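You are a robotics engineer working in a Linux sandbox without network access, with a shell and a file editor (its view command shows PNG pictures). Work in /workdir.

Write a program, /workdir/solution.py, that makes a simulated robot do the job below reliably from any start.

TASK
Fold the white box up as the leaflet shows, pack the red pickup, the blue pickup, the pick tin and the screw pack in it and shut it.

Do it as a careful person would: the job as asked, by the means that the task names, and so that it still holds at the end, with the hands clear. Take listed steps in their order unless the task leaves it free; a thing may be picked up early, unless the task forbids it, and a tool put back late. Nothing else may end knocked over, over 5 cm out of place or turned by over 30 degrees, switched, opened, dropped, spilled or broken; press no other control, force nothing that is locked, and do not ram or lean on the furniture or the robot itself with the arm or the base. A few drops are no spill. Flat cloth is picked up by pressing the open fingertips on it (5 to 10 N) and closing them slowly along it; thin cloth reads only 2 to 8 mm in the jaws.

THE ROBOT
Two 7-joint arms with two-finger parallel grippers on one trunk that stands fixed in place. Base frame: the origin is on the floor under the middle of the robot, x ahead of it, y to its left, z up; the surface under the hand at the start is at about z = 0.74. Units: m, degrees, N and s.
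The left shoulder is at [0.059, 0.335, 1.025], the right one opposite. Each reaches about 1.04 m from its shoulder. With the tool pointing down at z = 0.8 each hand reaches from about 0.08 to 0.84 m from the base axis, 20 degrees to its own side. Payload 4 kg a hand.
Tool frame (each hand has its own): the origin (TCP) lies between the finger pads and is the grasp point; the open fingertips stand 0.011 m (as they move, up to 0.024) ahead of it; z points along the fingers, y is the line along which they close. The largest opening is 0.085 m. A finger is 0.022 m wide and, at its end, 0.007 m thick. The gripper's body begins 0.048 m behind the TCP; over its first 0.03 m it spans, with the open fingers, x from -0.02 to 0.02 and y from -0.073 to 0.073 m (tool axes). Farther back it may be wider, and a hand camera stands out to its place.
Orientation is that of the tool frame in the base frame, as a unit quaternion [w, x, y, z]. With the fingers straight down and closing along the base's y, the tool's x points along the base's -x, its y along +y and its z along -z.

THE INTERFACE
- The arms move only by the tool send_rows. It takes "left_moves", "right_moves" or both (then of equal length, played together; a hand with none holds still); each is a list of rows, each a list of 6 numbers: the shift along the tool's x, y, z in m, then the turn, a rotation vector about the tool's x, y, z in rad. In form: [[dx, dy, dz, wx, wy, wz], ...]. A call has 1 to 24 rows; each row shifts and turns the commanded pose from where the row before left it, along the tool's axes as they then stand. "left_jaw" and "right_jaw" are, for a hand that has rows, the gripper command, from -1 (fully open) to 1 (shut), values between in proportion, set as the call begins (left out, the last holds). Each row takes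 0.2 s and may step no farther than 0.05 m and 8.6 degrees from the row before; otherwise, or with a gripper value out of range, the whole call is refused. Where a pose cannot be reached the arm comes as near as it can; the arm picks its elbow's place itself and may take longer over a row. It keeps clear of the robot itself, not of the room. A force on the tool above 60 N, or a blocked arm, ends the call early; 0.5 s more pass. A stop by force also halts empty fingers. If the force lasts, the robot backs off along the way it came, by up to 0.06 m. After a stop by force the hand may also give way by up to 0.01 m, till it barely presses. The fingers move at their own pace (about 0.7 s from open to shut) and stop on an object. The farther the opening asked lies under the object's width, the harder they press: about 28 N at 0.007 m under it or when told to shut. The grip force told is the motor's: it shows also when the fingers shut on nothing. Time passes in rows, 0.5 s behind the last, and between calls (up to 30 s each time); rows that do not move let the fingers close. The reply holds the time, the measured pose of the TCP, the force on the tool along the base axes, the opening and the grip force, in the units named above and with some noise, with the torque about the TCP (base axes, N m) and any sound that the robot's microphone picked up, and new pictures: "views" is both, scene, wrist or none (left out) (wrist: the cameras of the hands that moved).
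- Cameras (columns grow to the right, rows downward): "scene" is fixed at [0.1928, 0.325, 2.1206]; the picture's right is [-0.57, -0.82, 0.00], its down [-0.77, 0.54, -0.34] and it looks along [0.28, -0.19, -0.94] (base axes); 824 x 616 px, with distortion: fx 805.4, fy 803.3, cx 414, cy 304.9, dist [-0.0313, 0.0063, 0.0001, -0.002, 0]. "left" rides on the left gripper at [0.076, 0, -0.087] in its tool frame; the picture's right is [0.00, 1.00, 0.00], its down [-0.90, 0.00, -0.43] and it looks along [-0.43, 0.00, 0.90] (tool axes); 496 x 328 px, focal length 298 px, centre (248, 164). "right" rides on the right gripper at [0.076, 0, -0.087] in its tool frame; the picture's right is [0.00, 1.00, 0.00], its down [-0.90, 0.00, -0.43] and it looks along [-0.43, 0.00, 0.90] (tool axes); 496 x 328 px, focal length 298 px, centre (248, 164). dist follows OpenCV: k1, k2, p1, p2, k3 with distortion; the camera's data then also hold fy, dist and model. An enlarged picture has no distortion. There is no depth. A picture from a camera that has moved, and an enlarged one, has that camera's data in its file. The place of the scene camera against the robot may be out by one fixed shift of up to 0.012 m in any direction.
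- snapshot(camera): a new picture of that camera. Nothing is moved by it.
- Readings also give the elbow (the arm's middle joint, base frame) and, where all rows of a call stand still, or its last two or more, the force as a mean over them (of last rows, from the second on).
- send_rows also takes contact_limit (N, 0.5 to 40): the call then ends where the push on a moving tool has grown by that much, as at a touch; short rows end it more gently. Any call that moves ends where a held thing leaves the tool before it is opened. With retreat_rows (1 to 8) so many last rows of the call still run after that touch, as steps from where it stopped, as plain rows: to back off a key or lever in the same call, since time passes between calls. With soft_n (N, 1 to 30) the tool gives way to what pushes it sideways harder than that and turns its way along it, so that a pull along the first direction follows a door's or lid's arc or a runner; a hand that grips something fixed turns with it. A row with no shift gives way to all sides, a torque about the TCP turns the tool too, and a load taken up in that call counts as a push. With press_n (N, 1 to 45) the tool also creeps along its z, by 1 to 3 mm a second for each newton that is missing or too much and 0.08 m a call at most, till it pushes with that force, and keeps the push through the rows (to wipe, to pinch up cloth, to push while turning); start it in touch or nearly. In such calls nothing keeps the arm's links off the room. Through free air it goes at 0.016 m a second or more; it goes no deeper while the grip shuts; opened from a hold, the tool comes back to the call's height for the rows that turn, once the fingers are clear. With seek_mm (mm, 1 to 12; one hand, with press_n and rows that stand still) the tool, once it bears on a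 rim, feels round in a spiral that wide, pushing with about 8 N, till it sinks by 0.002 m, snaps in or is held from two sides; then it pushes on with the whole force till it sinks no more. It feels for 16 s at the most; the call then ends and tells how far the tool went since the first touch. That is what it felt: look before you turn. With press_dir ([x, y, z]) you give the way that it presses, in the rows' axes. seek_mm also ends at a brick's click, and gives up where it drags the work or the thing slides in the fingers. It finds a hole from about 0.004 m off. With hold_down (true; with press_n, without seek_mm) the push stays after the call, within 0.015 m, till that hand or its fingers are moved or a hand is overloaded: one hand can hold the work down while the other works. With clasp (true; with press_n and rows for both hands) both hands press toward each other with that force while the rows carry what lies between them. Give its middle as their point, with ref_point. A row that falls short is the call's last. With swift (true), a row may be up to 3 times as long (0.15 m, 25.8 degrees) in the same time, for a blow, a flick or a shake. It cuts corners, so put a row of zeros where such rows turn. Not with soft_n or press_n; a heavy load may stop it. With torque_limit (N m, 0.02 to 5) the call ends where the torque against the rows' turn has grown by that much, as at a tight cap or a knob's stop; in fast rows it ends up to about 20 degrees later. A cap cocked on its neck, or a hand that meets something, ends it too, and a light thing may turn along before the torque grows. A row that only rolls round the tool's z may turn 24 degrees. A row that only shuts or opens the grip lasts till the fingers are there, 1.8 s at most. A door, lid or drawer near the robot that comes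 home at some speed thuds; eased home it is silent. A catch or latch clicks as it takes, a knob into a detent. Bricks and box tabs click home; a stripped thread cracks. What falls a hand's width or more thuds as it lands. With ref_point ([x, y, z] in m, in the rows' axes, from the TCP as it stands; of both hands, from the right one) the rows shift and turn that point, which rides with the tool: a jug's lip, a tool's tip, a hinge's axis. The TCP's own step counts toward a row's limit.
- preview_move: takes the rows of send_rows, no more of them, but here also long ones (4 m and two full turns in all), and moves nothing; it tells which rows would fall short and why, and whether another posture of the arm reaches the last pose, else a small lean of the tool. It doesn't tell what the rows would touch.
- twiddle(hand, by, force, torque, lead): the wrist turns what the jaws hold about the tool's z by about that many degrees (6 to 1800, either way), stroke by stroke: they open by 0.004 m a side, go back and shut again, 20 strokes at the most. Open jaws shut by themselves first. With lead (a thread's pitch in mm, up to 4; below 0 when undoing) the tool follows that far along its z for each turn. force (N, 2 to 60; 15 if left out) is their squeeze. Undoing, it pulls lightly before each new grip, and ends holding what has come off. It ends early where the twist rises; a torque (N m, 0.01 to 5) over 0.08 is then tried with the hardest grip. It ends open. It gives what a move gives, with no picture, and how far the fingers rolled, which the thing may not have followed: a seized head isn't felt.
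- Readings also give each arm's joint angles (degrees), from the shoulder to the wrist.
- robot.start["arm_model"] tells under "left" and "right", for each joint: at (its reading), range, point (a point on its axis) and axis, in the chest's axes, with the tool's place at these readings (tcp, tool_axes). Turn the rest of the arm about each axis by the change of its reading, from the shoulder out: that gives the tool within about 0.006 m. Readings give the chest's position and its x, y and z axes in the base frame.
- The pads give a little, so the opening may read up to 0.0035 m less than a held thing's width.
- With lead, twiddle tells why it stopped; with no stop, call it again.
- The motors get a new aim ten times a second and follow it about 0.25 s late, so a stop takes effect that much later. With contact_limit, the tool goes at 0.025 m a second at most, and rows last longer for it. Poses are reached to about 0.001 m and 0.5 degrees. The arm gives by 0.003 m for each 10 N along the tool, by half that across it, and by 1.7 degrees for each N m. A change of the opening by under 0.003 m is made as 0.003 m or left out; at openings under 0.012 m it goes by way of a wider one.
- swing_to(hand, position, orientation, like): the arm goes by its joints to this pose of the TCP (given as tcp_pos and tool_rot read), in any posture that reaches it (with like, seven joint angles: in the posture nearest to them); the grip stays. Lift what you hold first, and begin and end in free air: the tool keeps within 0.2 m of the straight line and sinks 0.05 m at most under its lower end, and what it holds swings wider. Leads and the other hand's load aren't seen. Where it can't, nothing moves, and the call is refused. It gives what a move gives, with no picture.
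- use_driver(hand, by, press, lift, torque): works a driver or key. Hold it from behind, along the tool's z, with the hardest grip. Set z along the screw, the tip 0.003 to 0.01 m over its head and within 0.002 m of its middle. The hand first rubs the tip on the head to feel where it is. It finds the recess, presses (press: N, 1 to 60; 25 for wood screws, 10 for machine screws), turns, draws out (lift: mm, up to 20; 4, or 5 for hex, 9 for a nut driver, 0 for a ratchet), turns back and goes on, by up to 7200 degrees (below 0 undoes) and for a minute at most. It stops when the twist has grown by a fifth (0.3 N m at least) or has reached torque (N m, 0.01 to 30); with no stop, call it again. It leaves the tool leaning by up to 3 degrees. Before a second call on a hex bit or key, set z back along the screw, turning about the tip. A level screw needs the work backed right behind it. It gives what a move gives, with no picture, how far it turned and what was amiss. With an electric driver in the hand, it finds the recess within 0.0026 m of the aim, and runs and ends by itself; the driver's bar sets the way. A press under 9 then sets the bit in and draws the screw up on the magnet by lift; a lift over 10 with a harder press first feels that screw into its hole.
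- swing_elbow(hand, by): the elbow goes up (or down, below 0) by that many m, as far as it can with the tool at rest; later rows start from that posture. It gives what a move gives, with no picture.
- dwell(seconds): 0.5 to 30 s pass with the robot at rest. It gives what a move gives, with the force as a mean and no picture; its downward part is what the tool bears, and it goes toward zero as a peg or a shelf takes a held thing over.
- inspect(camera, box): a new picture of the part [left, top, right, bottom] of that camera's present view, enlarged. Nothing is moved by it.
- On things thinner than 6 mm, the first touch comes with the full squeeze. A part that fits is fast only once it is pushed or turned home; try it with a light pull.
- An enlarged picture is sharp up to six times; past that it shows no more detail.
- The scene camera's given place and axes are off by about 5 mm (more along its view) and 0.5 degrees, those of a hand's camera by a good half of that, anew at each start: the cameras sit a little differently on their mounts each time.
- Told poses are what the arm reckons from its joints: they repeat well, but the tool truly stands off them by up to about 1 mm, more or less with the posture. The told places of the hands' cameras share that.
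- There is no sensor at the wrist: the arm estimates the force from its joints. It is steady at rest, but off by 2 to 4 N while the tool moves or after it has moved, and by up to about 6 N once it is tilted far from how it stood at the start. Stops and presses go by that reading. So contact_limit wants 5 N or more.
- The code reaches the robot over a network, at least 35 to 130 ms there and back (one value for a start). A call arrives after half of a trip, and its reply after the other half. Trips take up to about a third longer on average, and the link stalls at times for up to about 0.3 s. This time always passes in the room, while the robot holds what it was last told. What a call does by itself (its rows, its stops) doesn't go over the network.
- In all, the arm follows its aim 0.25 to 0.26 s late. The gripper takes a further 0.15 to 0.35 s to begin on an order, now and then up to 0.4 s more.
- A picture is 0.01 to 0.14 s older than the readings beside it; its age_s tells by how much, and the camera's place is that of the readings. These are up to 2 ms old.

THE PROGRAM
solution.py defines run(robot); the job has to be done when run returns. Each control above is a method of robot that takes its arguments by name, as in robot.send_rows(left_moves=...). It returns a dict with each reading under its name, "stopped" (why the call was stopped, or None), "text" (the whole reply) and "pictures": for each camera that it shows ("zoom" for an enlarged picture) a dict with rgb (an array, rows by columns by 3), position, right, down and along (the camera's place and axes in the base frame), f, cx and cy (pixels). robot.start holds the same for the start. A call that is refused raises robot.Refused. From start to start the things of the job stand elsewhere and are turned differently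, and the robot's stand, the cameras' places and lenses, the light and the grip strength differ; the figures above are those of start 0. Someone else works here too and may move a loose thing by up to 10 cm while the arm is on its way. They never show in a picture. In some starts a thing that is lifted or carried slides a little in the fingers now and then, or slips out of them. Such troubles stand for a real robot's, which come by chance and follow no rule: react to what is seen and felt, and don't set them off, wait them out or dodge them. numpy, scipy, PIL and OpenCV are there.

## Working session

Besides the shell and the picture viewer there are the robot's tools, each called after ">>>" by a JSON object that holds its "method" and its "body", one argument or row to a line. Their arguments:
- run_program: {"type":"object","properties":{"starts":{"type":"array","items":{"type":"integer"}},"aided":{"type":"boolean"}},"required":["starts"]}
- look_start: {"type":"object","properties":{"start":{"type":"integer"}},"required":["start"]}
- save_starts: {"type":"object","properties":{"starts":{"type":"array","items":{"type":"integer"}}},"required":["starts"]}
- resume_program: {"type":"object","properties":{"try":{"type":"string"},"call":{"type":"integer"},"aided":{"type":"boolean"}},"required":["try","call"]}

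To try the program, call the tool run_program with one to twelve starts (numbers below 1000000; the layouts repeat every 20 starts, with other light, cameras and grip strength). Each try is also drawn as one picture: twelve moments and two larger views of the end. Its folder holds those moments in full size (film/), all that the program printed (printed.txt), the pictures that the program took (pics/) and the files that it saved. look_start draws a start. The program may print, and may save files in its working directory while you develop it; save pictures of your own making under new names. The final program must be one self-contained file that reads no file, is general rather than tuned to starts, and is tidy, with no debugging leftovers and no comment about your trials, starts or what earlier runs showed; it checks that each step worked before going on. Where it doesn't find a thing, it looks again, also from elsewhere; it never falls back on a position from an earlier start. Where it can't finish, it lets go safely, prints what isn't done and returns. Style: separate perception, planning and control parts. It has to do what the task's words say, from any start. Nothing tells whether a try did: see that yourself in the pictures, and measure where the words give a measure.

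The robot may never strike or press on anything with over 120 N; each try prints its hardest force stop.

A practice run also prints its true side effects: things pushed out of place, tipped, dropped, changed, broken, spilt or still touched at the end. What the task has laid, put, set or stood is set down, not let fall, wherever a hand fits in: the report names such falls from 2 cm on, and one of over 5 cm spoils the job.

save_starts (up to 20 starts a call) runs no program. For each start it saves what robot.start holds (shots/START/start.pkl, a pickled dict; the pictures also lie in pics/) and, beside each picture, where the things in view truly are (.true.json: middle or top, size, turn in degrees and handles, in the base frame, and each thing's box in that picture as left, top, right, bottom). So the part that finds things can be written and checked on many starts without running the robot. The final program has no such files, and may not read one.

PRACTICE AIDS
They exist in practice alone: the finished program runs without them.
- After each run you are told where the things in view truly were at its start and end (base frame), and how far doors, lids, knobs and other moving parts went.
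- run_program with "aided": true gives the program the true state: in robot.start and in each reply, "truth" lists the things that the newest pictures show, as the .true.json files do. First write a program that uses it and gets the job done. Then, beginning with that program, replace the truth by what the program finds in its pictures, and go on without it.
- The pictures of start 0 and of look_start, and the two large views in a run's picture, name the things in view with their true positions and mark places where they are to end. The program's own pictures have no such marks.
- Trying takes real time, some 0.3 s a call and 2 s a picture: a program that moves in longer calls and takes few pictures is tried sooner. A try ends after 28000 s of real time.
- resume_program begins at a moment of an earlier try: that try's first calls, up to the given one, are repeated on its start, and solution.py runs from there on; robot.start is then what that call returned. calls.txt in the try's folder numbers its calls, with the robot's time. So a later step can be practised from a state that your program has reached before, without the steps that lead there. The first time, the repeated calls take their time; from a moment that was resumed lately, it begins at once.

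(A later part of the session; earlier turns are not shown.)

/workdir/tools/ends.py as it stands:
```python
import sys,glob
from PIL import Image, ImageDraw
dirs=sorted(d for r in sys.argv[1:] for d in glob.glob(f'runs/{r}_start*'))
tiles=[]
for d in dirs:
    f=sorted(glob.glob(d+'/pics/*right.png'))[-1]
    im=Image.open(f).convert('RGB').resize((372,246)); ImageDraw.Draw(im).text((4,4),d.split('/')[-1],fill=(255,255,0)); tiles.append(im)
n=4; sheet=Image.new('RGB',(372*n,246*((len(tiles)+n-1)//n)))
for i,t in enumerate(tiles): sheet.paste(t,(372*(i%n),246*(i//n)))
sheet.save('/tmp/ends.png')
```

>>> {"method": "resume_program", "body": {
  "try": "108_start87",
  "call": 275,
  "aided": true
}}

```text
start 87: the program ran to its end; ended at 878 s after 153 calls; force stops 0; side effects: none; picture: runs/110_start87/film.png
truly, at the start (base frame, m): white box middle [0.54, 0.189, 0.741], turned 7.0 degrees; red pickup middle [0.572, -0.117, 0.75], turned 95.0 degrees; white box inside top [0.539, 0.191, 0.743], turned 7.0 degrees; blue pickup middle [0.49, -0.075, 0.75], turned 50.0 degrees; pick tin middle [0.669, -0.054, 0.749], turned 131.0 degrees; screw pack middle [0.779, -0.075, 0.749], turned -13.0 degrees; cream dome knob middle [0.51, -0.225, 0.749], turned 90.0 degrees; cream dome knob middle [0.58, -0.225, 0.749], turned 90.0 degrees; control pot middle [0.489, -0.291, 0.756], turned -82.0 degrees; control pot middle [0.559, -0.289, 0.756], turned -102.0 degrees; white box left side middle [0.43, 0.176, 0.741], turned to 0.0 degrees (shut 90.0, open 0.0); cream dome knob middle [0.65, -0.225, 0.749], turned 90.0 degrees; white box left front ear middle [0.442, 0.075, 0.741], turned to -0.0 degrees (shut 90.0, open 0.0); control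 pot middle [0.629, -0.291, 0.756], turned -85.0 degrees; white box left back ear middle [0.418, 0.276, 0.741], turned to 0.0 degrees (shut 90.0, open 0.0); white box front wall middle [0.551, 0.089, 0.741], turned to -0.0 degrees (shut 90.0, open 0.0)
truly, at the end (base frame, m): white box middle [0.479, 0.122, 0.741], turned 1.0 degrees; red pickup middle [0.45, 0.152, 0.753], turned -179.0 degrees; white box inside top [0.479, 0.124, 0.743], turned 1.0 degrees; blue pickup middle [0.448, 0.096, 0.753], turned -180.0 degrees; pick tin middle [0.526, 0.158, 0.752], turned -169.0 degrees; screw pack middle [0.53, 0.097, 0.752], turned 91.0 degrees; white box wall top middle [0.481, 0.049, 0.79], turned to 80.3 degrees (shut 90.0, open 0.0); white box inner wall middle [0.48, 0.052, 0.767], turned to 98.7 degrees (shut 90.0, open 0.0); white box front wall middle [0.481, 0.045, 0.766], turned to 89.5 degrees (shut 90.0, open 0.0); white box left side middle [0.393, 0.121, 0.766], turned to 89.9 degrees (shut 90.0, open 0.0); white box right side middle [0.566, 0.123, 0.766], turned to 88.6 degrees (shut 90.0, open 0.0); white box left back ear middle [0.419, 0.196, 0.765], turned to 85.8 degrees (shut 90.0, open 0.0); white box right back ear middle [0.538, 0.199, 0.766], turned to 84.3 degrees (shut 90.0, open 0.0); white box back wall middle [0.478, 0.218, 0.756], turned to 38.0 degrees (shut 90.0, open 0.0); white box lid middle [0.477, 0.293, 0.815], turned to 0.1 degrees (shut 90.0, open 0.0); white box left lid wing middle [0.385, 0.284, 0.829], turned to 57.3 degrees (shut 90.0, open 0.0)
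truly, parts that move: white box left side turns from 90 (shut) to 0 (open) degrees: 0 at the start, 0 to 131.7 on the way, 89.9 at the end; white box left front ear turns from 90 (shut) to 0 (open) degrees: -0 at the start, -0 to 133.9 on the way, 89.6 at the end; white box left back ear turns from 90 (shut) to 0 (open) degrees: 0 at the start, 0 to 146.3 on the way, 85.8 at the end; white box front wall turns from 90 (shut) to 0 (open) degrees: -0 at the start, -0 to 90.6 on the way, 89.5 at the end; white box back wall turns from 90 (shut) to 0 (open) degrees: -0 at the start, -1.4 to 87.2 on the way, 38 at the end; white box left lid wing turns from 90 (shut) to 0 (open) degrees: 0 at the start, 0 to 103.6 on the way, 57.3 at the end; white box lid turns from 90 (shut) to 0 (open) degrees: 0 at the start, -0.6 to 11.3 on the way, 0.1 at the end; white box lid flap turns from 90 (shut) to 0 (open) degrees: 0 at the start, -1 to 106.7 on the way, 60 at the end
DONE
```

```bash
cd /workdir && ./ps last "LOCATE|PICK|PLACED|SAY|END" 130; d=$(ls -d runs/* | tail -1); grep -E "locate:" $d/log.txt | awk '{print $NF}' | tr '\n' ' '
```

```text
 PICK red pickup False pitch0 roll0 open60 yaw-85 room9 gap9.8
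 LOCATE 301_locate red pickup [577 -29 10] yaw94 up[0 0 100] (89, 38, 21) TRUE [577 -30 10] 95 0 [89 38 21]
 PICK red pickup True pitch0 roll0 open60 yaw-86 room8 gap8.1
 PLACED red pickup 2 [0 2 180]
 LOCATE 348_locate blue pickup [490 -74 10] yaw50 up[0 0 100] (89, 38, 21) TRUE [490 -75 10] 50 0 [89 38 21]
 PICK blue pickup True pitch0 roll0 open60 yaw-130 room9 gap9.8
 PLACED blue pickup 1 [0 1 -180]
 PICK pick tin True pitch0 roll0 open70 yaw-60 room11 gap11.0
 PLACED pick tin 1 [1 1 -0]
 PICK screw pack True pitch-12 roll0 open58 yaw-13 room9 gap9.5
 PICK screw pack True pitch0 roll0 open58 yaw167 room9 gap9.6
 PLACED screw pack 2 [-1 1 179]
END call 428 t=878 real=175 ns=90 fs=89 nfe=90 ffe=90 nbe=86 fbe=84 fr=90 top=80 in=99 bk=38
J-46,14,44,41 J-2,-0,66,125 J-2,0,69,125 J-3,-56,62,129 J-3,-54,65,124 J0,1,74,-29 J0,0,78,-28 fw=56 J-2,0,77,56 J-1,0,60,71 J8,-5,64,23 J-5,1,67,144 J-2,-57,61,141 J-2,-55,64,136 J-0,1,62,-30 J-0,1,65,-30 J-2,0,61,56 J-2,0,64,56 J0,-0,60,71 
```

```bash
cd /workdir && ./mk final && awk 'length>120' src/p*.py; python3 tools/audit.py; grep -nE "open\(|pickle|truth|TRUTH|start[0-9]|debug" solution.py | head; cp solution.py keep/solution_111.py; rm -rf keep/src_111; cp -r src keep/src_111
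```

```text
(no output)
```

>>> {"method": "run_program", "body": {
  "starts": [140,141,142,143,144,145,146,147,148,149]
}}

```text
start 140: the program ran to its end; ended at 941 s after 449 calls; force stops 0; side effects: none; picture: runs/111_start140/film.png
truly, at the start (base frame, m): white box middle [0.558, 0.232, 0.741], turned -12.0 degrees; red pickup middle [0.457, -0.095, 0.75], turned -103.0 degrees; white box inside top [0.558, 0.234, 0.743], turned -12.0 degrees; blue pickup middle [0.612, -0.009, 0.75], turned -60.0 degrees; pick tin middle [0.552, -0.117, 0.749], turned 26.0 degrees; screw pack middle [0.803, -0.082, 0.749], turned -120.0 degrees; cream dome knob middle [0.51, -0.225, 0.749], turned 90.0 degrees; control pot middle [0.489, -0.291, 0.756], turned -82.0 degrees; cream dome knob middle [0.58, -0.225, 0.749], turned 90.0 degrees; control pot middle [0.559, -0.288, 0.756], turned -102.0 degrees; white box left side middle [0.449, 0.255, 0.741], turned to 0.0 degrees (shut 90.0, open 0.0); control pot middle [0.629, -0.29, 0.756], turned -85.0 degrees; white box front wall middle [0.537, 0.133, 0.741], turned to -0.0 degrees (shut 90.0, open 0.0); cream dome knob middle [0.65, -0.225, 0.749], turned 90.0 degrees; white box left front ear middle [0.428, 0.155, 0.741], turned to -0.0 degrees (shut 90.0, open 0.0); white box wall top middle [0.531, 0.107, 0.741], turned to -0.0 degrees (shut 90.0, open 0.0)
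truly, at the end (base frame, m): white box middle [0.492, 0.128, 0.741], turned 1.0 degrees; red pickup middle [0.464, 0.159, 0.753], turned 1.0 degrees; white box inside top [0.492, 0.13, 0.743], turned 1.0 degrees; blue pickup middle [0.46, 0.105, 0.753], turned 0.0 degrees; pick tin middle [0.541, 0.165, 0.752], turned 85.0 degrees; screw pack middle [0.543, 0.099, 0.752], turned -90.0 degrees; white box wall top middle [0.492, 0.055, 0.79], turned to 79.5 degrees (shut 90.0, open 0.0); white box front wall middle [0.492, 0.052, 0.766], turned to 89.5 degrees (shut 90.0, open 0.0); white box inner wall middle [0.492, 0.059, 0.767], turned to 99.5 degrees (shut 90.0, open 0.0); white box lid flap middle [0.492, 0.063, 0.769], turned to 86.6 degrees (shut 90.0, open 0.0); white box lid middle [0.491, 0.136, 0.789], turned to 93.0 degrees (shut 90.0, open 0.0); white box left lid wing middle [0.409, 0.132, 0.771], turned to 87.7 degrees (shut 90.0, open 0.0); white box right lid wing middle [0.574, 0.134, 0.771], turned to 87.7 degrees (shut 90.0, open 0.0); white box left side middle [0.405, 0.127, 0.766], turned to 89.6 degrees (shut 90.0, open 0.0); white box right side middle [0.578, 0.129, 0.766], turned to 89.3 degrees (shut 90.0, open 0.0); cream dome knob middle [0.51, -0.225, 0.749], turned 90.0 degrees
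truly, parts that move: white box left side turns from 90 (shut) to 0 (open) degrees: 0 at the start, 0 to 135.8 on the way, 89.6 at the end; white box front wall turns from 90 (shut) to 0 (open) degrees: -0 at the start, -0 to 90.6 on the way, 89.5 at the end; white box left front ear turns from 90 (shut) to 0 (open) degrees: -0 at the start, -2.7 to 133.9 on the way, 89.6 at the end; white box wall top turns from 90 (shut) to 0 (open) degrees: -0 at the start, -0 to 94.9 on the way, 79.5 at the end; white box left back ear turns from 90 (shut) to 0 (open) degrees: 0 at the start, -2.7 to 145 on the way, 89.4 at the end; white box back wall turns from 90 (shut) to 0 (open) degrees: -0 at the start, -1.4 to 90.5 on the way, 87.4 at the end; white box left lid wing turns from 90 (shut) to 0 (open) degrees: 0 at the start, 0 to 103.7 on the way, 87.7 at the end; white box lid turns from 90 (shut) to 0 (open) degrees: 0 at the start, -0.5 to 93 on the way, 93 at the end
The box is folded, packed and shut.

start 141: the program ran to its end; ended at 858 s after 428 calls; force stops 0; side effects: none; picture: runs/111_start141/film.png
truly, at the start (base frame, m): white box middle [0.449, 0.265, 0.741], turned 1.0 degrees; red pickup middle [0.398, -0.108, 0.75], turned 76.0 degrees; white box inside top [0.449, 0.267, 0.743], turned 1.0 degrees; blue pickup middle [0.393, 0.034, 0.75], turned 104.0 degrees; pick tin middle [0.692, -0.027, 0.749], turned 80.0 degrees; screw pack middle [0.517, -0.022, 0.749], turned 7.0 degrees; white box right back ear middle [0.557, 0.368, 0.741], turned to 0.0 degrees (shut 90.0, open 0.0); white box back wall middle [0.447, 0.366, 0.741], turned to -0.0 degrees (shut 90.0, open 0.0); white box right side middle [0.56,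 0.268, 0.741], turned to 0.0 degrees (shut 90.0, open 0.0); white box right lid wing middle [0.544, 0.467, 0.741], turned to 0.0 degrees (shut 90.0, open 0.0); white box lid middle [0.444, 0.461, 0.741], turned to 0.0 degrees (shut 90.0, open 0.0); white box left back ear middle [0.336, 0.363, 0.741], turned to 0.0 degrees (shut 90.0, open 0.0); box leaflet middle [0.769, 0.272, 0.873], turned -96.0 degrees; white box right front ear middle [0.562, 0.165, 0.741], turned to -0.0 degrees (shut 90.0, open 0.0); white box left side middle [0.338, 0.262, 0.741], turned to 0.0 degrees (shut 90.0, open 0.0); white box front wall middle [0.452, 0.164, 0.741], turned to -0.0 degrees (shut 90.0, open 0.0)
truly, at the end (base frame, m): white box middle [0.467, 0.134, 0.741], turned 1.0 degrees; red pickup middle [0.438, 0.163, 0.753], turned -180.0 degrees; white box inside top [0.467, 0.135, 0.743], turned 1.0 degrees; blue pickup middle [0.434, 0.107, 0.753], turned -179.0 degrees; pick tin middle [0.511, 0.168, 0.752], turned 141.0 degrees; screw pack middle [0.516, 0.107, 0.752], turned 91.0 degrees; white box wall top middle [0.468, 0.06, 0.79], turned to 79.5 degrees (shut 90.0, open 0.0); white box front wall middle [0.468, 0.057, 0.766], turned to 89.5 degrees (shut 90.0, open 0.0); white box lid flap middle [0.468, 0.068, 0.771], turned to 87.4 degrees (shut 90.0, open 0.0); white box inner wall middle [0.468, 0.064, 0.767], turned to 99.5 degrees (shut 90.0, open 0.0); cream dome knob middle [0.46, -0.175, 0.749], turned 90.0 degrees; white box lid middle [0.467, 0.141, 0.79], turned to 92.2 degrees (shut 90.0, open 0.0); white box left lid wing middle [0.384, 0.137, 0.772], turned to 87.8 degrees (shut 90.0, open 0.0); white box right lid wing middle [0.55, 0.138,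 0.772], turned to 87.6 degrees (shut 90.0, open 0.0); white box left side middle [0.38, 0.133, 0.766], turned to 89.9 degrees (shut 90.0, open 0.0); white box right side middle [0.554, 0.134, 0.766], turned to 89.1 degrees (shut 90.0, open 0.0)
truly, parts that move: white box right back ear turns from 90 (shut) to 0 (open) degrees: 0 at the start, -6.4 to 143.8 on the way, 89.6 at the end; white box back wall turns from 90 (shut) to 0 (open) degrees: -0 at the start, -1.4 to 90.5 on the way, 87.3 at the end; white box right side turns from 90 (shut) to 0 (open) degrees: 0 at the start, 0 to 137.6 on the way, 89.1 at the end; white box right lid wing turns from 90 (shut) to 0 (open) degrees: 0 at the start, -0.1 to 103.3 on the way, 87.6 at the end; white box lid turns from 90 (shut) to 0 (open) degrees: 0 at the start, -0.7 to 92.2 on the way, 92.2 at the end; white box left back ear turns from 90 (shut) to 0 (open) degrees: 0 at the start, -2 to 147 on the way, 89.4 at the end; white box right front ear turns from 90 (shut) to 0 (open) degrees: -0 at the start, -6.4 to 134.3 on the way, 89.6 at the end; white box left side turns from 90 (shut) to 0 (open) degrees: 0 at the start, 0 to 135.3 on the way, 89.9 at the end
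The box is folded, packed and shut.

start 142: the program ran to its end; ended at 806 s after 378 calls; force stops 0; side effects: none; picture: runs/111_start142/film.png
truly, at the start (base frame, m): white box middle [0.504, 0.146, 0.741], turned -2.0 degrees; red pickup middle [0.416, -0.113, 0.75], turned 70.0 degrees; white box inside top [0.504, 0.147, 0.743], turned -2.0 degrees; blue pickup middle [0.518, -0.115, 0.75], turned 83.0 degrees; pick tin middle [0.604, -0.086, 0.749], turned -160.0 degrees; screw pack middle [0.676, -0.196, 0.749], turned 71.0 degrees; white box back wall middle [0.508, 0.246, 0.741], turned to -0.0 degrees (shut 90.0, open 0.0); white box left back ear middle [0.397, 0.25, 0.741], turned to 0.0 degrees (shut 90.0, open 0.0); cream dome knob middle [0.51, -0.275, 0.749], turned 90.0 degrees; white box lid middle [0.512, 0.342, 0.741], turned to 0.0 degrees (shut 90.0, open 0.0); control pot middle [0.489, -0.341, 0.756], turned -82.0 degrees; white box left lid wing middle [0.412, 0.349, 0.741], turned to 0.0 degrees (shut 90.0, open 0.0); white box left side middle [0.393, 0.15, 0.741], turned to 0.0 degrees (shut 90.0, open 0.0); white box right back ear middle [0.618, 0.241, 0.741], turned to 0.0 degrees (shut 90.0, open 0.0); cream dome knob middle [0.58, -0.275, 0.749], turned 90.0 degrees; control pot middle [0.559, -0.338, 0.756], turned -102.0 degrees
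truly, at the end (base frame, m): white box middle [0.467, 0.123, 0.741], turned 0.0 degrees; red pickup middle [0.437, 0.156, 0.753], turned 180.0 degrees; white box inside top [0.467, 0.124, 0.743], turned 0.0 degrees; blue pickup middle [0.435, 0.098, 0.753], turned 180.0 degrees; pick tin middle [0.513, 0.158, 0.752], turned -99.0 degrees; screw pack middle [0.514, 0.096, 0.752], turned 90.0 degrees; white box wall top middle [0.466, 0.049, 0.79], turned to 78.7 degrees (shut 90.0, open 0.0); white box front wall middle [0.466, 0.046, 0.766], turned to 89.5 degrees (shut 90.0, open 0.0); white box inner wall middle [0.466, 0.053, 0.767], turned to 100.3 degrees (shut 90.0, open 0.0); white box lid flap middle [0.466, 0.057, 0.769], turned to 86.7 degrees (shut 90.0, open 0.0); white box lid middle [0.467, 0.13, 0.789], turned to 92.9 degrees (shut 90.0, open 0.0); white box left lid wing middle [0.384, 0.127, 0.771], turned to 87.8 degrees (shut 90.0, open 0.0); white box left side middle [0.38, 0.123, 0.766], turned to 89.7 degrees (shut 90.0, open 0.0); white box right lid wing middle [0.549, 0.127, 0.771], turned to 87.7 degrees (shut 90.0, open 0.0); white box right side middle [0.553, 0.122, 0.766], turned to 89.2 degrees (shut 90.0, open 0.0); cream dome knob middle [0.51, -0.275, 0.749], turned 90.0 degrees
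truly, parts that move: white box back wall turns from 90 (shut) to 0 (open) degrees: -0 at the start, -1.3 to 90.5 on the way, 87.4 at the end; white box left back ear turns from 90 (shut) to 0 (open) degrees: 0 at the start, -2.3 to 144.8 on the way, 89.4 at the end; white box lid turns from 90 (shut) to 0 (open) degrees: 0 at the start, -0.8 to 92.9 on the way, 92.9 at the end; white box left lid wing turns from 90 (shut) to 0 (open) degrees: 0 at the start, 0 to 103.9 on the way, 87.8 at the end; white box left side turns from 90 (shut) to 0 (open) degrees: 0 at the start, 0 to 135.5 on the way, 89.7 at the end; white box right back ear turns from 90 (shut) to 0 (open) degrees: 0 at the start, -4.8 to 144.3 on the way, 89.6 at the end; white box inner wall turns from 90 (shut) to 0 (open) degrees: 0 at the start, 0 to 112.8 on the way, 100.3 at the end; white box wall top turns from 90 (shut) to 0 (open) degrees: -0 at the start, -0 to 83.9 on the way, 78.7 at the end
The box is folded, packed and shut.

start 143: the program ran to its end; ended at 856 s after 395 calls; force stops 0; side effects: none; picture: runs/111_start143/film.png
truly, at the start (base frame, m): white box middle [0.508, 0.177, 0.741], turned 19.0 degrees; red pickup middle [0.423, -0.225, 0.75], turned 80.0 degrees; white box inside top [0.507, 0.179, 0.743], turned 19.0 degrees; blue pickup middle [0.439, -0.124, 0.75], turned 17.0 degrees; pick tin middle [0.535, -0.248, 0.749], turned -123.0 degrees; screw pack middle [0.547, -0.089, 0.749], turned 134.0 degrees; white box back wall middle [0.475, 0.273, 0.741], turned to -0.0 degrees (shut 90.0, open 0.0); white box right side middle [0.613, 0.214, 0.741], turned to 0.0 degrees (shut 90.0, open 0.0); white box left side middle [0.403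, 0.141, 0.741], turned to 0.0 degrees (shut 90.0, open 0.0); white box right back ear middle [0.58, 0.308, 0.741], turned to 0.0 degrees (shut 90.0, open 0.0); white box left back ear middle [0.371, 0.236, 0.741], turned to 0.0 degrees (shut 90.0, open 0.0); white box front wall middle [0.541, 0.082, 0.741], turned to -0.0 degrees (shut 90.0, open 0.0); cream dome knob middle [0.51, -0.325, 0.749], turned 90.0 degrees; white box lid middle [0.444, 0.363, 0.741], turned to -0.0 degrees (shut 90.0, open 0.0); white box wall top middle [0.55, 0.056, 0.741], turned to -0.0 degrees (shut 90.0, open 0.0); cream dome knob middle [0.58, -0.325, 0.749], turned 90.0 degrees
truly, at the end (base frame, m): white box middle [0.471, 0.101, 0.741], turned -2.0 degrees; red pickup middle [0.438, 0.13, 0.753], turned 178.0 degrees; white box inside top [0.471, 0.102, 0.743], turned -2.0 degrees; blue pickup middle [0.438, 0.074, 0.753], turned 178.0 degrees; pick tin middle [0.516, 0.131, 0.752], turned -65.0 degrees; screw pack middle [0.519, 0.071, 0.752], turned 89.0 degrees; white box wall top middle [0.468, 0.027, 0.79], turned to 79.6 degrees (shut 90.0, open 0.0); white box front wall middle [0.468, 0.024, 0.766], turned to 89.5 degrees (shut 90.0, open 0.0); white box lid flap middle [0.469, 0.035, 0.771], turned to 87.3 degrees (shut 90.0, open 0.0); white box inner wall middle [0.468, 0.031, 0.767], turned to 99.4 degrees (shut 90.0, open 0.0); white box lid middle [0.471, 0.108, 0.79], turned to 92.3 degrees (shut 90.0, open 0.0); white box right lid wing middle [0.553, 0.102, 0.772], turned to 87.6 degrees (shut 90.0, open 0.0); white box left lid wing middle [0.388, 0.107, 0.772], turned to 87.8 degrees (shut 90.0, open 0.0); white box left side middle [0.384, 0.103, 0.766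], turned to 89.9 degrees (shut 90.0, open 0.0); white box right side middle [0.557, 0.098, 0.766], turned to 89.1 degrees (shut 90.0, open 0.0); white box back wall middle [0.473, 0.178, 0.766], turned to 87.3 degrees (shut 90.0, open 0.0)
truly, parts that move: white box back wall turns from 90 (shut) to 0 (open) degrees: -0 at the start, -1.3 to 90.5 on the way, 87.3 at the end; white box right side turns from 90 (shut) to 0 (open) degrees: 0 at the start, 0 to 137.8 on the way, 89.1 at the end; white box left side turns from 90 (shut) to 0 (open) degrees: 0 at the start, 0 to 135.7 on the way, 89.9 at the end; white box right back ear turns from 90 (shut) to 0 (open) degrees: 0 at the start, -6.7 to 145.2 on the way, 89.5 at the end; white box left back ear turns from 90 (shut) to 0 (open) degrees: 0 at the start, -2.6 to 150.1 on the way, 89.4 at the end; white box front wall turns from 90 (shut) to 0 (open) degrees: -0 at the start, -0 to 90.5 on the way, 89.5 at the end; white box lid turns from 90 (shut) to 0 (open) degrees: -0 at the start, -0.7 to 92.3 on the way, 92.3 at the end; white box wall top turns from 90 (shut) to 0 (open) degrees: -0 at the start, -0 to 89.2 on the way, 79.6 at the end
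The box is folded, packed and shut.

start 144: the program ran to its end; ended at 823 s after 377 calls; force stops 0; side effects: none; picture: runs/111_start144/film.png
truly, at the start (base frame, m): white box middle [0.397, 0.057, 0.741], turned -9.0 degrees; red pickup middle [0.342, -0.267, 0.75], turned -172.0 degrees; white box inside top [0.398, 0.059, 0.743], turned -9.0 degrees; blue pickup middle [0.539, -0.16, 0.75], turned 22.0 degrees; pick tin middle [0.442, -0.179, 0.749], turned 175.0 degrees; screw pack middle [0.543, -0.259, 0.749], turned -70.0 degrees; cream dome knob middle [0.48, -0.325, 0.749], turned 90.0 degrees; control pot middle [0.459, -0.389, 0.756], turned -102.0 degrees; control pot middle [0.529, -0.391, 0.756], turned -85.0 degrees; cream dome knob middle [0.55, -0.325, 0.749], turned 90.0 degrees; cream dome knob middle [0.41, -0.325, 0.749], turned 90.0 degrees; control pot middle [0.389, -0.391, 0.756], turned -82.0 degrees; jack socket middle [0.595, -0.39, 0.755], turned -96.0 degrees; white box right side middle [0.507, 0.04, 0.741], turned to 0.0 degrees (shut 90.0, open 0.0); white box back wall middle [0.412, 0.156, 0.741], turned to -0.0 degrees (shut 90.0, open 0.0); white box right back ear middle [0.521, 0.14, 0.741], turned to 0.0 degrees (shut 90.0, open 0.0)
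truly, at the end (base frame, m): white box middle [0.445, 0.061, 0.741], turned 0.0 degrees; red pickup middle [0.414, 0.09, 0.753], turned -1.0 degrees; white box inside top [0.445, 0.062, 0.743], turned 0.0 degrees; blue pickup middle [0.413, 0.035, 0.753], turned 180.0 degrees; pick tin middle [0.49, 0.094, 0.752], turned -126.0 degrees; screw pack middle [0.494, 0.032, 0.752], turned -90.0 degrees; white box wall top middle [0.445, -0.013, 0.79], turned to 79.8 degrees (shut 90.0, open 0.0); white box front wall middle [0.445, -0.016, 0.766], turned to 89.5 degrees (shut 90.0, open 0.0); white box inner wall middle [0.445, -0.009, 0.767], turned to 99.2 degrees (shut 90.0, open 0.0); white box lid flap middle [0.445, -0.005, 0.769], turned to 86.8 degrees (shut 90.0, open 0.0); white box lid middle [0.446, 0.068, 0.789], turned to 92.8 degrees (shut 90.0, open 0.0); white box left lid wing middle [0.363, 0.065, 0.771], turned to 87.8 degrees (shut 90.0, open 0.0); white box right lid wing middle [0.528, 0.064, 0.771], turned to 87.7 degrees (shut 90.0, open 0.0); white box left side middle [0.359, 0.061, 0.766], turned to 89.9 degrees (shut 90.0, open 0.0); white box right side middle [0.532, 0.06, 0.766], turned to 89.2 degrees (shut 90.0, open 0.0); cream dome knob middle [0.41, -0.325, 0.749], turned 90.0 degrees
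truly, parts that move: white box right side turns from 90 (shut) to 0 (open) degrees: 0 at the start, 0 to 137.1 on the way, 89.2 at the end; white box back wall turns from 90 (shut) to 0 (open) degrees: -0 at the start, -1.3 to 90.5 on the way, 87.4 at the end; white box right back ear turns from 90 (shut) to 0 (open) degrees: 0 at the start, -5.4 to 144.5 on the way, 89.7 at the end; white box lid turns from 90 (shut) to 0 (open) degrees: 0 at the start, -0.8 to 92.8 on the way, 92.8 at the end; white box left lid wing turns from 90 (shut) to 0 (open) degrees: 0 at the start, -0.1 to 102.6 on the way, 87.8 at the end; white box inner wall turns from 90 (shut) to 0 (open) degrees: 0 at the start, 0 to 109.7 on the way, 99.2 at the end; white box lid flap turns from 90 (shut) to 0 (open) degrees: 0 at the start, -0.5 to 106.8 on the way, 86.8 at the end; white box right lid wing turns from 90 (shut) to 0 (open) degrees: 0 at the start, -0.1 to 103.5 on the way, 87.7 at the end
The box is folded, packed and shut.

start 145: the program ran to its end; ended at 956 s after 479 calls; force stops 0; side effects: none; picture: runs/111_start145/film.png
truly, at the start (base frame, m): white box middle [0.53, 0.274, 0.741], turned 0.0 degrees; red pickup middle [0.53, 0.039, 0.75], turned -81.0 degrees; white box inside top [0.53, 0.276, 0.743], turned 0.0 degrees; blue pickup middle [0.701, -0.074, 0.75], turned -3.0 degrees; pick tin middle [0.559, -0.083, 0.749], turned 23.0 degrees; screw pack middle [0.675, 0.052, 0.749], turned -117.0 degrees; white box back wall middle [0.53, 0.375, 0.741], turned to -0.0 degrees (shut 90.0, open 0.0); white box right side middle [0.64, 0.274, 0.741], turned to 0.0 degrees (shut 90.0, open 0.0); white box left side middle [0.419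, 0.274, 0.741], turned to -0.0 degrees (shut 90.0, open 0.0); white box front wall middle [0.529, 0.173, 0.741], turned to -0.0 degrees (shut 90.0, open 0.0); white box right back ear middle [0.64, 0.374, 0.741], turned to 0.0 degrees (shut 90.0, open 0.0); white box left back ear middle [0.419, 0.375, 0.741], turned to 0.0 degrees (shut 90.0, open 0.0); white box wall top middle [0.529, 0.146, 0.741], turned to -0.0 degrees (shut 90.0, open 0.0); white box right front ear middle [0.64, 0.171, 0.741], turned to -0.0 degrees (shut 90.0, open 0.0); white box left front ear middle [0.419, 0.172, 0.741], turned to -0.0 degrees (shut 90.0, open 0.0); white box lid middle [0.53, 0.47, 0.741], turned to 0.0 degrees (shut 90.0, open 0.0)
truly, at the end (base frame, m): white box middle [0.496, 0.116, 0.741], turned 0.0 degrees; red pickup middle [0.467, 0.147, 0.753], turned -1.0 degrees; white box inside top [0.496, 0.117, 0.743], turned 0.0 degrees; blue pickup middle [0.462, 0.09, 0.753], turned 179.0 degrees; pick tin middle [0.543, 0.148, 0.752], turned 81.0 degrees; screw pack middle [0.544, 0.087, 0.752], turned -91.0 degrees; white box wall top middle [0.495, 0.042, 0.79], turned to 79.8 degrees (shut 90.0, open 0.0); white box front wall middle [0.495, 0.039, 0.766], turned to 89.5 degrees (shut 90.0, open 0.0); white box inner wall middle [0.495, 0.046, 0.767], turned to 99.2 degrees (shut 90.0, open 0.0); white box lid flap middle [0.495, 0.05, 0.769], turned to 86.6 degrees (shut 90.0, open 0.0); white box lid middle [0.496, 0.123, 0.789], turned to 93.0 degrees (shut 90.0, open 0.0); white box left lid wing middle [0.413, 0.121, 0.771], turned to 87.8 degrees (shut 90.0, open 0.0); cream dome knob middle [0.63, -0.175, 0.749], turned 90.0 degrees; white box right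 lid wing middle [0.579, 0.119, 0.771], turned to 87.7 degrees (shut 90.0, open 0.0); white box left side middle [0.409, 0.116, 0.766], turned to 89.9 degrees (shut 90.0, open 0.0); white box right side middle [0.583, 0.115, 0.766], turned to 89.3 degrees (shut 90.0, open 0.0)
truly, parts that move: white box back wall turns from 90 (shut) to 0 (open) degrees: -0 at the start, -1.4 to 90.5 on the way, 87.4 at the end; white box right side turns from 90 (shut) to 0 (open) degrees: 0 at the start, 0 to 137.6 on the way, 89.3 at the end; white box left side turns from 90 (shut) to 0 (open) degrees: -0 at the start, -0 to 135.3 on the way, 89.9 at the end; white box front wall turns from 90 (shut) to 0 (open) degrees: -0 at the start, -0 to 90.5 on the way, 89.5 at the end; white box right back ear turns from 90 (shut) to 0 (open) degrees: 0 at the start, -6.3 to 144.2 on the way, 89.6 at the end; white box left back ear turns from 90 (shut) to 0 (open) degrees: 0 at the start, -1.9 to 145.5 on the way, 89.4 at the end; white box wall top turns from 90 (shut) to 0 (open) degrees: -0 at the start, -0 to 91.8 on the way, 79.8 at the end; white box right front ear turns from 90 (shut) to 0 (open) degrees: -0 at the start, -6.4 to 134.9 on the way, 89.6 at the end
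The box is folded, packed and shut.

start 146: the program ran to its end; ended at 895 s after 408 calls; force stops 0; side effects: none; picture: runs/111_start146/film.png
truly, at the start (base frame, m): white box middle [0.358, 0.239, 0.741], turned -28.0 degrees; red pickup middle [0.265, -0.052, 0.75], turned -155.0 degrees; white box inside top [0.359, 0.241, 0.743], turned -28.0 degrees; blue pickup middle [0.529, 0.086, 0.75], turned 66.0 degrees; pick tin middle [0.461, -0.154, 0.749], turned 137.0 degrees; screw pack middle [0.371, -0.046, 0.749], turned -180.0 degrees; white box lid middle [0.449, 0.413, 0.741], turned to 0.0 degrees (shut 90.0, open 0.0); white box right lid wing middle [0.539, 0.369, 0.741], turned to 0.0 degrees (shut 90.0, open 0.0); white box lid flap middle [0.491, 0.494, 0.741], turned to 0.0 degrees (shut 90.0, open 0.0); white box back wall middle [0.405, 0.328, 0.741], turned to -0.0 degrees (shut 90.0, open 0.0); white box right back ear middle [0.502, 0.277, 0.741], turned to 0.0 degrees (shut 90.0, open 0.0); white box left lid wing middle [0.361, 0.462, 0.741], turned to 0.0 degrees (shut 90.0, open 0.0); white box left back ear middle [0.307, 0.379, 0.741], turned to 0.0 degrees (shut 90.0, open 0.0); white box right side middle [0.456, 0.188, 0.741], turned to 0.0 degrees (shut 90.0, open 0.0); box leaflet middle [0.69, 0.197, 0.873], turned -90.0 degrees; cream dome knob middle [0.43, -0.225, 0.749], turned 90.0 degrees
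truly, at the end (base frame, m): white box middle [0.394, 0.211, 0.741], turned 0.0 degrees; red pickup middle [0.365, 0.241, 0.753], turned 0.0 degrees; white box inside top [0.394, 0.212, 0.743], turned 0.0 degrees; blue pickup middle [0.364, 0.186, 0.753], turned 179.0 degrees; pick tin middle [0.445, 0.245, 0.752], turned -165.0 degrees; screw pack middle [0.445, 0.183, 0.752], turned 90.0 degrees; white box wall top middle [0.394, 0.137, 0.79], turned to 81.7 degrees (shut 90.0, open 0.0); white box front wall middle [0.394, 0.134, 0.766], turned to 89.5 degrees (shut 90.0, open 0.0); white box inner wall middle [0.394, 0.141, 0.767], turned to 97.4 degrees (shut 90.0, open 0.0); white box lid flap middle [0.394, 0.145, 0.769], turned to 86.6 degrees (shut 90.0, open 0.0); white box lid middle [0.394, 0.218, 0.789], turned to 93.1 degrees (shut 90.0, open 0.0); white box left lid wing middle [0.312, 0.215, 0.771], turned to 87.8 degrees (shut 90.0, open 0.0); white box right lid wing middle [0.477, 0.215, 0.771], turned to 87.7 degrees (shut 90.0, open 0.0); white box left side middle [0.308, 0.211, 0.766], turned to 90.0 degrees (shut 90.0, open 0.0); white box right side middle [0.481, 0.211, 0.766], turned to 89.3 degrees (shut 90.0, open 0.0); white box back wall middle [0.394, 0.288, 0.766], turned to 87.4 degrees (shut 90.0, open 0.0)
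truly, parts that move: white box lid turns from 90 (shut) to 0 (open) degrees: 0 at the start, -0.7 to 93.1 on the way, 93.1 at the end; white box right lid wing turns from 90 (shut) to 0 (open) degrees: 0 at the start, 0 to 103.5 on the way, 87.7 at the end; white box lid flap turns from 90 (shut) to 0 (open) degrees: 0 at the start, -0.9 to 106.7 on the way, 86.6 at the end; white box back wall turns from 90 (shut) to 0 (open) degrees: -0 at the start, -1.5 to 90.5 on the way, 87.4 at the end; white box right back ear turns from 90 (shut) to 0 (open) degrees: 0 at the start, -6.7 to 147.9 on the way, 89.6 at the end; white box left lid wing turns from 90 (shut) to 0 (open) degrees: 0 at the start, -0.2 to 103.9 on the way, 87.8 at the end; white box left back ear turns from 90 (shut) to 0 (open) degrees: 0 at the start, -7 to 144.8 on the way, 89.4 at the end; white box right side turns from 90 (shut) to 0 (open) degrees: 0 at the start, 0 to 137.8 on the way, 89.3 at the end
The box is folded, packed and shut.

start 147: the program ran to its end; ended at 807 s after 395 calls; force stops 0; side effects: none; picture: runs/111_start147/film.png
truly, at the start (base frame, m): white box middle [0.539, 0.189, 0.741], turned 7.0 degrees; red pickup middle [0.572, -0.117, 0.75], turned 95.0 degrees; white box inside top [0.539, 0.191, 0.743], turned 7.0 degrees; blue pickup middle [0.49, -0.074, 0.75], turned 50.0 degrees; pick tin middle [0.669, -0.053, 0.749], turned 131.0 degrees; screw pack middle [0.779, -0.075, 0.749], turned -13.0 degrees; cream dome knob middle [0.51, -0.225, 0.749], turned 90.0 degrees; cream dome knob middle [0.58, -0.225, 0.749], turned 90.0 degrees; cream dome knob middle [0.65, -0.225, 0.749], turned 90.0 degrees; control pot middle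 [0.489, -0.291, 0.756], turned -82.0 degrees; control pot middle [0.559, -0.288, 0.756], turned -102.0 degrees; white box left side middle [0.43, 0.177, 0.741], turned to 0.0 degrees (shut 90.0, open 0.0); white box inner wall middle [0.557, 0.035, 0.741], turned to 0.0 degrees (shut 90.0, open 0.0); control pot middle [0.629, -0.29, 0.756], turned -85.0 degrees; white box left front ear middle [0.442, 0.075, 0.741], turned to -0.0 degrees (shut 90.0, open 0.0); white box wall top middle [0.554, 0.062, 0.741], turned to -0.0 degrees (shut 90.0, open 0.0)
truly, at the end (base frame, m): white box middle [0.476, 0.121, 0.741], turned 0.0 degrees; red pickup middle [0.446, 0.152, 0.753], turned -179.0 degrees; white box inside top [0.476, 0.123, 0.743], turned 0.0 degrees; blue pickup middle [0.445, 0.095, 0.753], turned 180.0 degrees; pick tin middle [0.523, 0.155, 0.752], turned -169.0 degrees; screw pack middle [0.527, 0.094, 0.752], turned 90.0 degrees; white box wall top middle [0.476, 0.048, 0.79], turned to 79.6 degrees (shut 90.0, open 0.0); white box front wall middle [0.476, 0.044, 0.766], turned to 89.5 degrees (shut 90.0, open 0.0); white box inner wall middle [0.476, 0.052, 0.767], turned to 99.4 degrees (shut 90.0, open 0.0); white box lid flap middle [0.476, 0.056, 0.769], turned to 86.8 degrees (shut 90.0, open 0.0); white box lid middle [0.476, 0.128, 0.789], turned to 92.9 degrees (shut 90.0, open 0.0); cream dome knob middle [0.51, -0.225, 0.749], turned 90.0 degrees; white box right lid wing middle [0.559, 0.125, 0.771], turned to 87.7 degrees (shut 90.0, open 0.0); white box left lid wing middle [0.394, 0.125, 0.771], turned to 87.8 degrees (shut 90.0, open 0.0); white box right side middle [0.563, 0.121, 0.766], turned to 89.2 degrees (shut 90.0, open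 0.0); white box left side middle [0.39, 0.121, 0.766], turned to 89.9 degrees (shut 90.0, open 0.0)
truly, parts that move: white box left side turns from 90 (shut) to 0 (open) degrees: 0 at the start, 0 to 135.9 on the way, 89.9 at the end; white box inner wall turns from 90 (shut) to 0 (open) degrees: 0 at the start, 0 to 113.1 on the way, 99.4 at the end; white box left front ear turns from 90 (shut) to 0 (open) degrees: -0 at the start, -2.9 to 131.2 on the way, 89.6 at the end; white box wall top turns from 90 (shut) to 0 (open) degrees: -0 at the start, -0 to 87.2 on the way, 79.6 at the end; white box left back ear turns from 90 (shut) to 0 (open) degrees: 0 at the start, -2.8 to 149.5 on the way, 89.4 at the end; white box back wall turns from 90 (shut) to 0 (open) degrees: -0 at the start, -1.4 to 90.5 on the way, 87.4 at the end; white box left lid wing turns from 90 (shut) to 0 (open) degrees: 0 at the start, 0 to 103.7 on the way, 87.8 at the end; white box lid turns from 90 (shut) to 0 (open) degrees: 0 at the start, -0.4 to 92.9 on the way, 92.9 at the end
The box is folded, packed and shut.

start 148: the program ran to its end; ended at 875 s after 428 calls; force stops 0; side effects: none; picture: runs/111_start148/film.png
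truly, at the start (base frame, m): white box middle [0.58, 0.283, 0.741], turned 2.0 degrees; red pickup middle [0.467, -0.093, 0.75], turned -2.0 degrees; white box inside top [0.58, 0.285, 0.743], turned 2.0 degrees; blue pickup middle [0.488, 0.034, 0.75], turned 166.0 degrees; pick tin middle [0.587, -0.133, 0.749], turned 105.0 degrees; screw pack middle [0.765, -0.072, 0.749], turned 144.0 degrees; white box left side middle [0.469, 0.279, 0.741], turned to 0.0 degrees (shut 90.0, open 0.0); cream dome knob middle [0.51, -0.225, 0.749], turned 90.0 degrees; white box left front ear middle [0.473, 0.177, 0.741], turned to -0.0 degrees (shut 90.0, open 0.0); cream dome knob middle [0.58, -0.225, 0.749], turned 90.0 degrees; white box front wall middle [0.584, 0.182, 0.741], turned to -0.0 degrees (shut 90.0, open 0.0); white box wall top middle [0.585, 0.155, 0.741], turned to -0.0 degrees (shut 90.0, open 0.0); cream dome knob middle [0.65, -0.225, 0.749], turned 90.0 degrees; white box left back ear middle [0.466, 0.379, 0.741], turned to 0.0 degrees (shut 90.0, open 0.0); control pot middle [0.559, -0.289, 0.756], turned -102.0 degrees; control pot middle [0.489, -0.291, 0.756], turned -82.0 degrees
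truly, at the end (base frame, m): white box middle [0.47, 0.133, 0.741], turned 0.0 degrees; red pickup middle [0.439, 0.163, 0.753], turned -180.0 degrees; white box inside top [0.47, 0.135, 0.743], turned 0.0 degrees; blue pickup middle [0.438, 0.108, 0.753], turned -180.0 degrees; pick tin middle [0.516, 0.168, 0.752], turned 166.0 degrees; screw pack middle [0.519, 0.107, 0.752], turned 90.0 degrees; white box wall top middle [0.47, 0.06, 0.79], turned to 79.5 degrees (shut 90.0, open 0.0); white box front wall middle [0.47, 0.056, 0.766], turned to 89.5 degrees (shut 90.0, open 0.0); white box inner wall middle [0.47, 0.063, 0.767], turned to 99.6 degrees (shut 90.0, open 0.0); white box lid flap middle [0.47, 0.068, 0.769], turned to 86.8 degrees (shut 90.0, open 0.0); white box lid middle [0.47, 0.14, 0.789], turned to 92.8 degrees (shut 90.0, open 0.0); white box left lid wing middle [0.387, 0.137, 0.771], turned to 87.8 degrees (shut 90.0, open 0.0); white box right lid wing middle [0.553, 0.138, 0.771], turned to 87.7 degrees (shut 90.0, open 0.0); white box left side middle [0.383, 0.133, 0.766], turned to 89.8 degrees (shut 90.0, open 0.0); white box right side middle [0.557, 0.134, 0.766], turned to 89.2 degrees (shut 90.0, open 0.0); white box back wall middle [0.469, 0.211, 0.766], turned to 87.4 degrees (shut 90.0, open 0.0)
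truly, parts that move: white box left side turns from 90 (shut) to 0 (open) degrees: 0 at the start, 0 to 134.6 on the way, 89.8 at the end; white box left front ear turns from 90 (shut) to 0 (open) degrees: -0 at the start, -0.8 to 136.1 on the way, 89.6 at the end; white box front wall turns from 90 (shut) to 0 (open) degrees: -0 at the start, -0 to 90.5 on the way, 89.5 at the end; white box wall top turns from 90 (shut) to 0 (open) degrees: -0 at the start, -0 to 97.2 on the way, 79.5 at the end; white box left back ear turns from 90 (shut) to 0 (open) degrees: 0 at the start, -0.8 to 148.1 on the way, 89.4 at the end; white box inner wall turns from 90 (shut) to 0 (open) degrees: 0 at the start, 0 to 112.5 on the way, 99.6 at the end; white box back wall turns from 90 (shut) to 0 (open) degrees: -0 at the start, -1.4 to 90.5 on the way, 87.4 at the end; white box left lid wing turns from 90 (shut) to 0 (open) degrees: 0 at the start, -0.1 to 103.1 on the way, 87.8 at the end
The box is folded, packed and shut.

start 149: the program ran to its end; ended at 794 s after 383 calls; force stops 0; side effects: none; picture: runs/111_start149/film.png
truly, at the start (base frame, m): white box middle [0.486, 0.24, 0.741], turned -8.0 degrees; red pickup middle [0.382, -0.205, 0.75], turned 162.0 degrees; white box inside top [0.486, 0.242, 0.743], turned -8.0 degrees; blue pickup middle [0.513, -0.035, 0.75], turned -171.0 degrees; pick tin middle [0.482, -0.123, 0.749], turned 72.0 degrees; screw pack middle [0.58, -0.162, 0.749], turned 37.0 degrees; cream dome knob middle [0.53, -0.225, 0.749], turned 90.0 degrees; cream dome knob middle [0.46, -0.225, 0.749], turned 90.0 degrees; control pot middle [0.509, -0.288, 0.756], turned -102.0 degrees; control pot middle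 [0.439, -0.291, 0.756], turned -82.0 degrees; cream dome knob middle [0.6, -0.225, 0.749], turned 90.0 degrees; control pot middle [0.579, -0.29, 0.756], turned -85.0 degrees; jack socket middle [0.645, -0.29, 0.755], turned -96.0 degrees; white box front wall middle [0.472, 0.14, 0.741], turned to -0.0 degrees (shut 90.0, open 0.0); white box right side middle [0.596, 0.225, 0.741], turned to 0.0 degrees (shut 90.0, open 0.0); white box back wall middle [0.5, 0.34, 0.741], turned to -0.0 degrees (shut 90.0, open 0.0)
truly, at the end (base frame, m): white box middle [0.462, 0.13, 0.741], turned 0.0 degrees; red pickup middle [0.434, 0.162, 0.753], turned -179.0 degrees; white box inside top [0.462, 0.131, 0.743], turned 0.0 degrees; blue pickup middle [0.432, 0.106, 0.753], turned 0.0 degrees; pick tin middle [0.513, 0.165, 0.752], turned 132.0 degrees; screw pack middle [0.513, 0.101, 0.752], turned 89.0 degrees; white box wall top middle [0.462, 0.056, 0.79], turned to 78.9 degrees (shut 90.0, open 0.0); white box front wall middle [0.462, 0.053, 0.766], turned to 89.5 degrees (shut 90.0, open 0.0); white box inner wall middle [0.462, 0.06, 0.767], turned to 100.0 degrees (shut 90.0, open 0.0); white box lid flap middle [0.462, 0.064, 0.77], turned to 87.1 degrees (shut 90.0, open 0.0); white box lid middle [0.462, 0.137, 0.79], turned to 92.5 degrees (shut 90.0, open 0.0); white box right lid wing middle [0.545, 0.134, 0.771], turned to 87.6 degrees (shut 90.0, open 0.0); white box left lid wing middle [0.379, 0.134, 0.771], turned to 87.8 degrees (shut 90.0, open 0.0); white box left side middle [0.376, 0.13, 0.766], turned to 89.7 degrees (shut 90.0, open 0.0); white box right side middle [0.549, 0.13, 0.766], turned to 89.2 degrees (shut 90.0, open 0.0); cream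 dome knob middle [0.46, -0.225, 0.749], turned 90.0 degrees
truly, parts that move: white box front wall turns from 90 (shut) to 0 (open) degrees: -0 at the start, -0 to 90.6 on the way, 89.5 at the end; white box right side turns from 90 (shut) to 0 (open) degrees: 0 at the start, 0 to 136.5 on the way, 89.2 at the end; white box back wall turns from 90 (shut) to 0 (open) degrees: -0 at the start, -1.4 to 90.5 on the way, 87.4 at the end; white box left side turns from 90 (shut) to 0 (open) degrees: 0 at the start, 0 to 138.2 on the way, 89.7 at the end; white box left front ear turns from 90 (shut) to 0 (open) degrees: -0 at the start, -7.7 to 132.6 on the way, 89.6 at the end; white box left back ear turns from 90 (shut) to 0 (open) degrees: 0 at the start, -7.7 to 146 on the way, 89.4 at the end; white box wall top turns from 90 (shut) to 0 (open) degrees: -0 at the start, -0 to 80.6 on the way, 78.9 at the end; white box left lid wing turns from 90 (shut) to 0 (open) degrees: 0 at the start, -0.2 to 103.6 on the way, 87.8 at the end
The box is folded, packed and shut.
```

```bash
cd /workdir && cmp solution.py keep/solution_111.py && echo same && wc -l solution.py && python3 tools/audit.py; python3 tools/ends.py 111; ls -la /tmp/ends.png
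```

```text
same
2266 solution.py
-rw-r--r-- 1 agent agent 1243157 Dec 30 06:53 /tmp/ends.png
```

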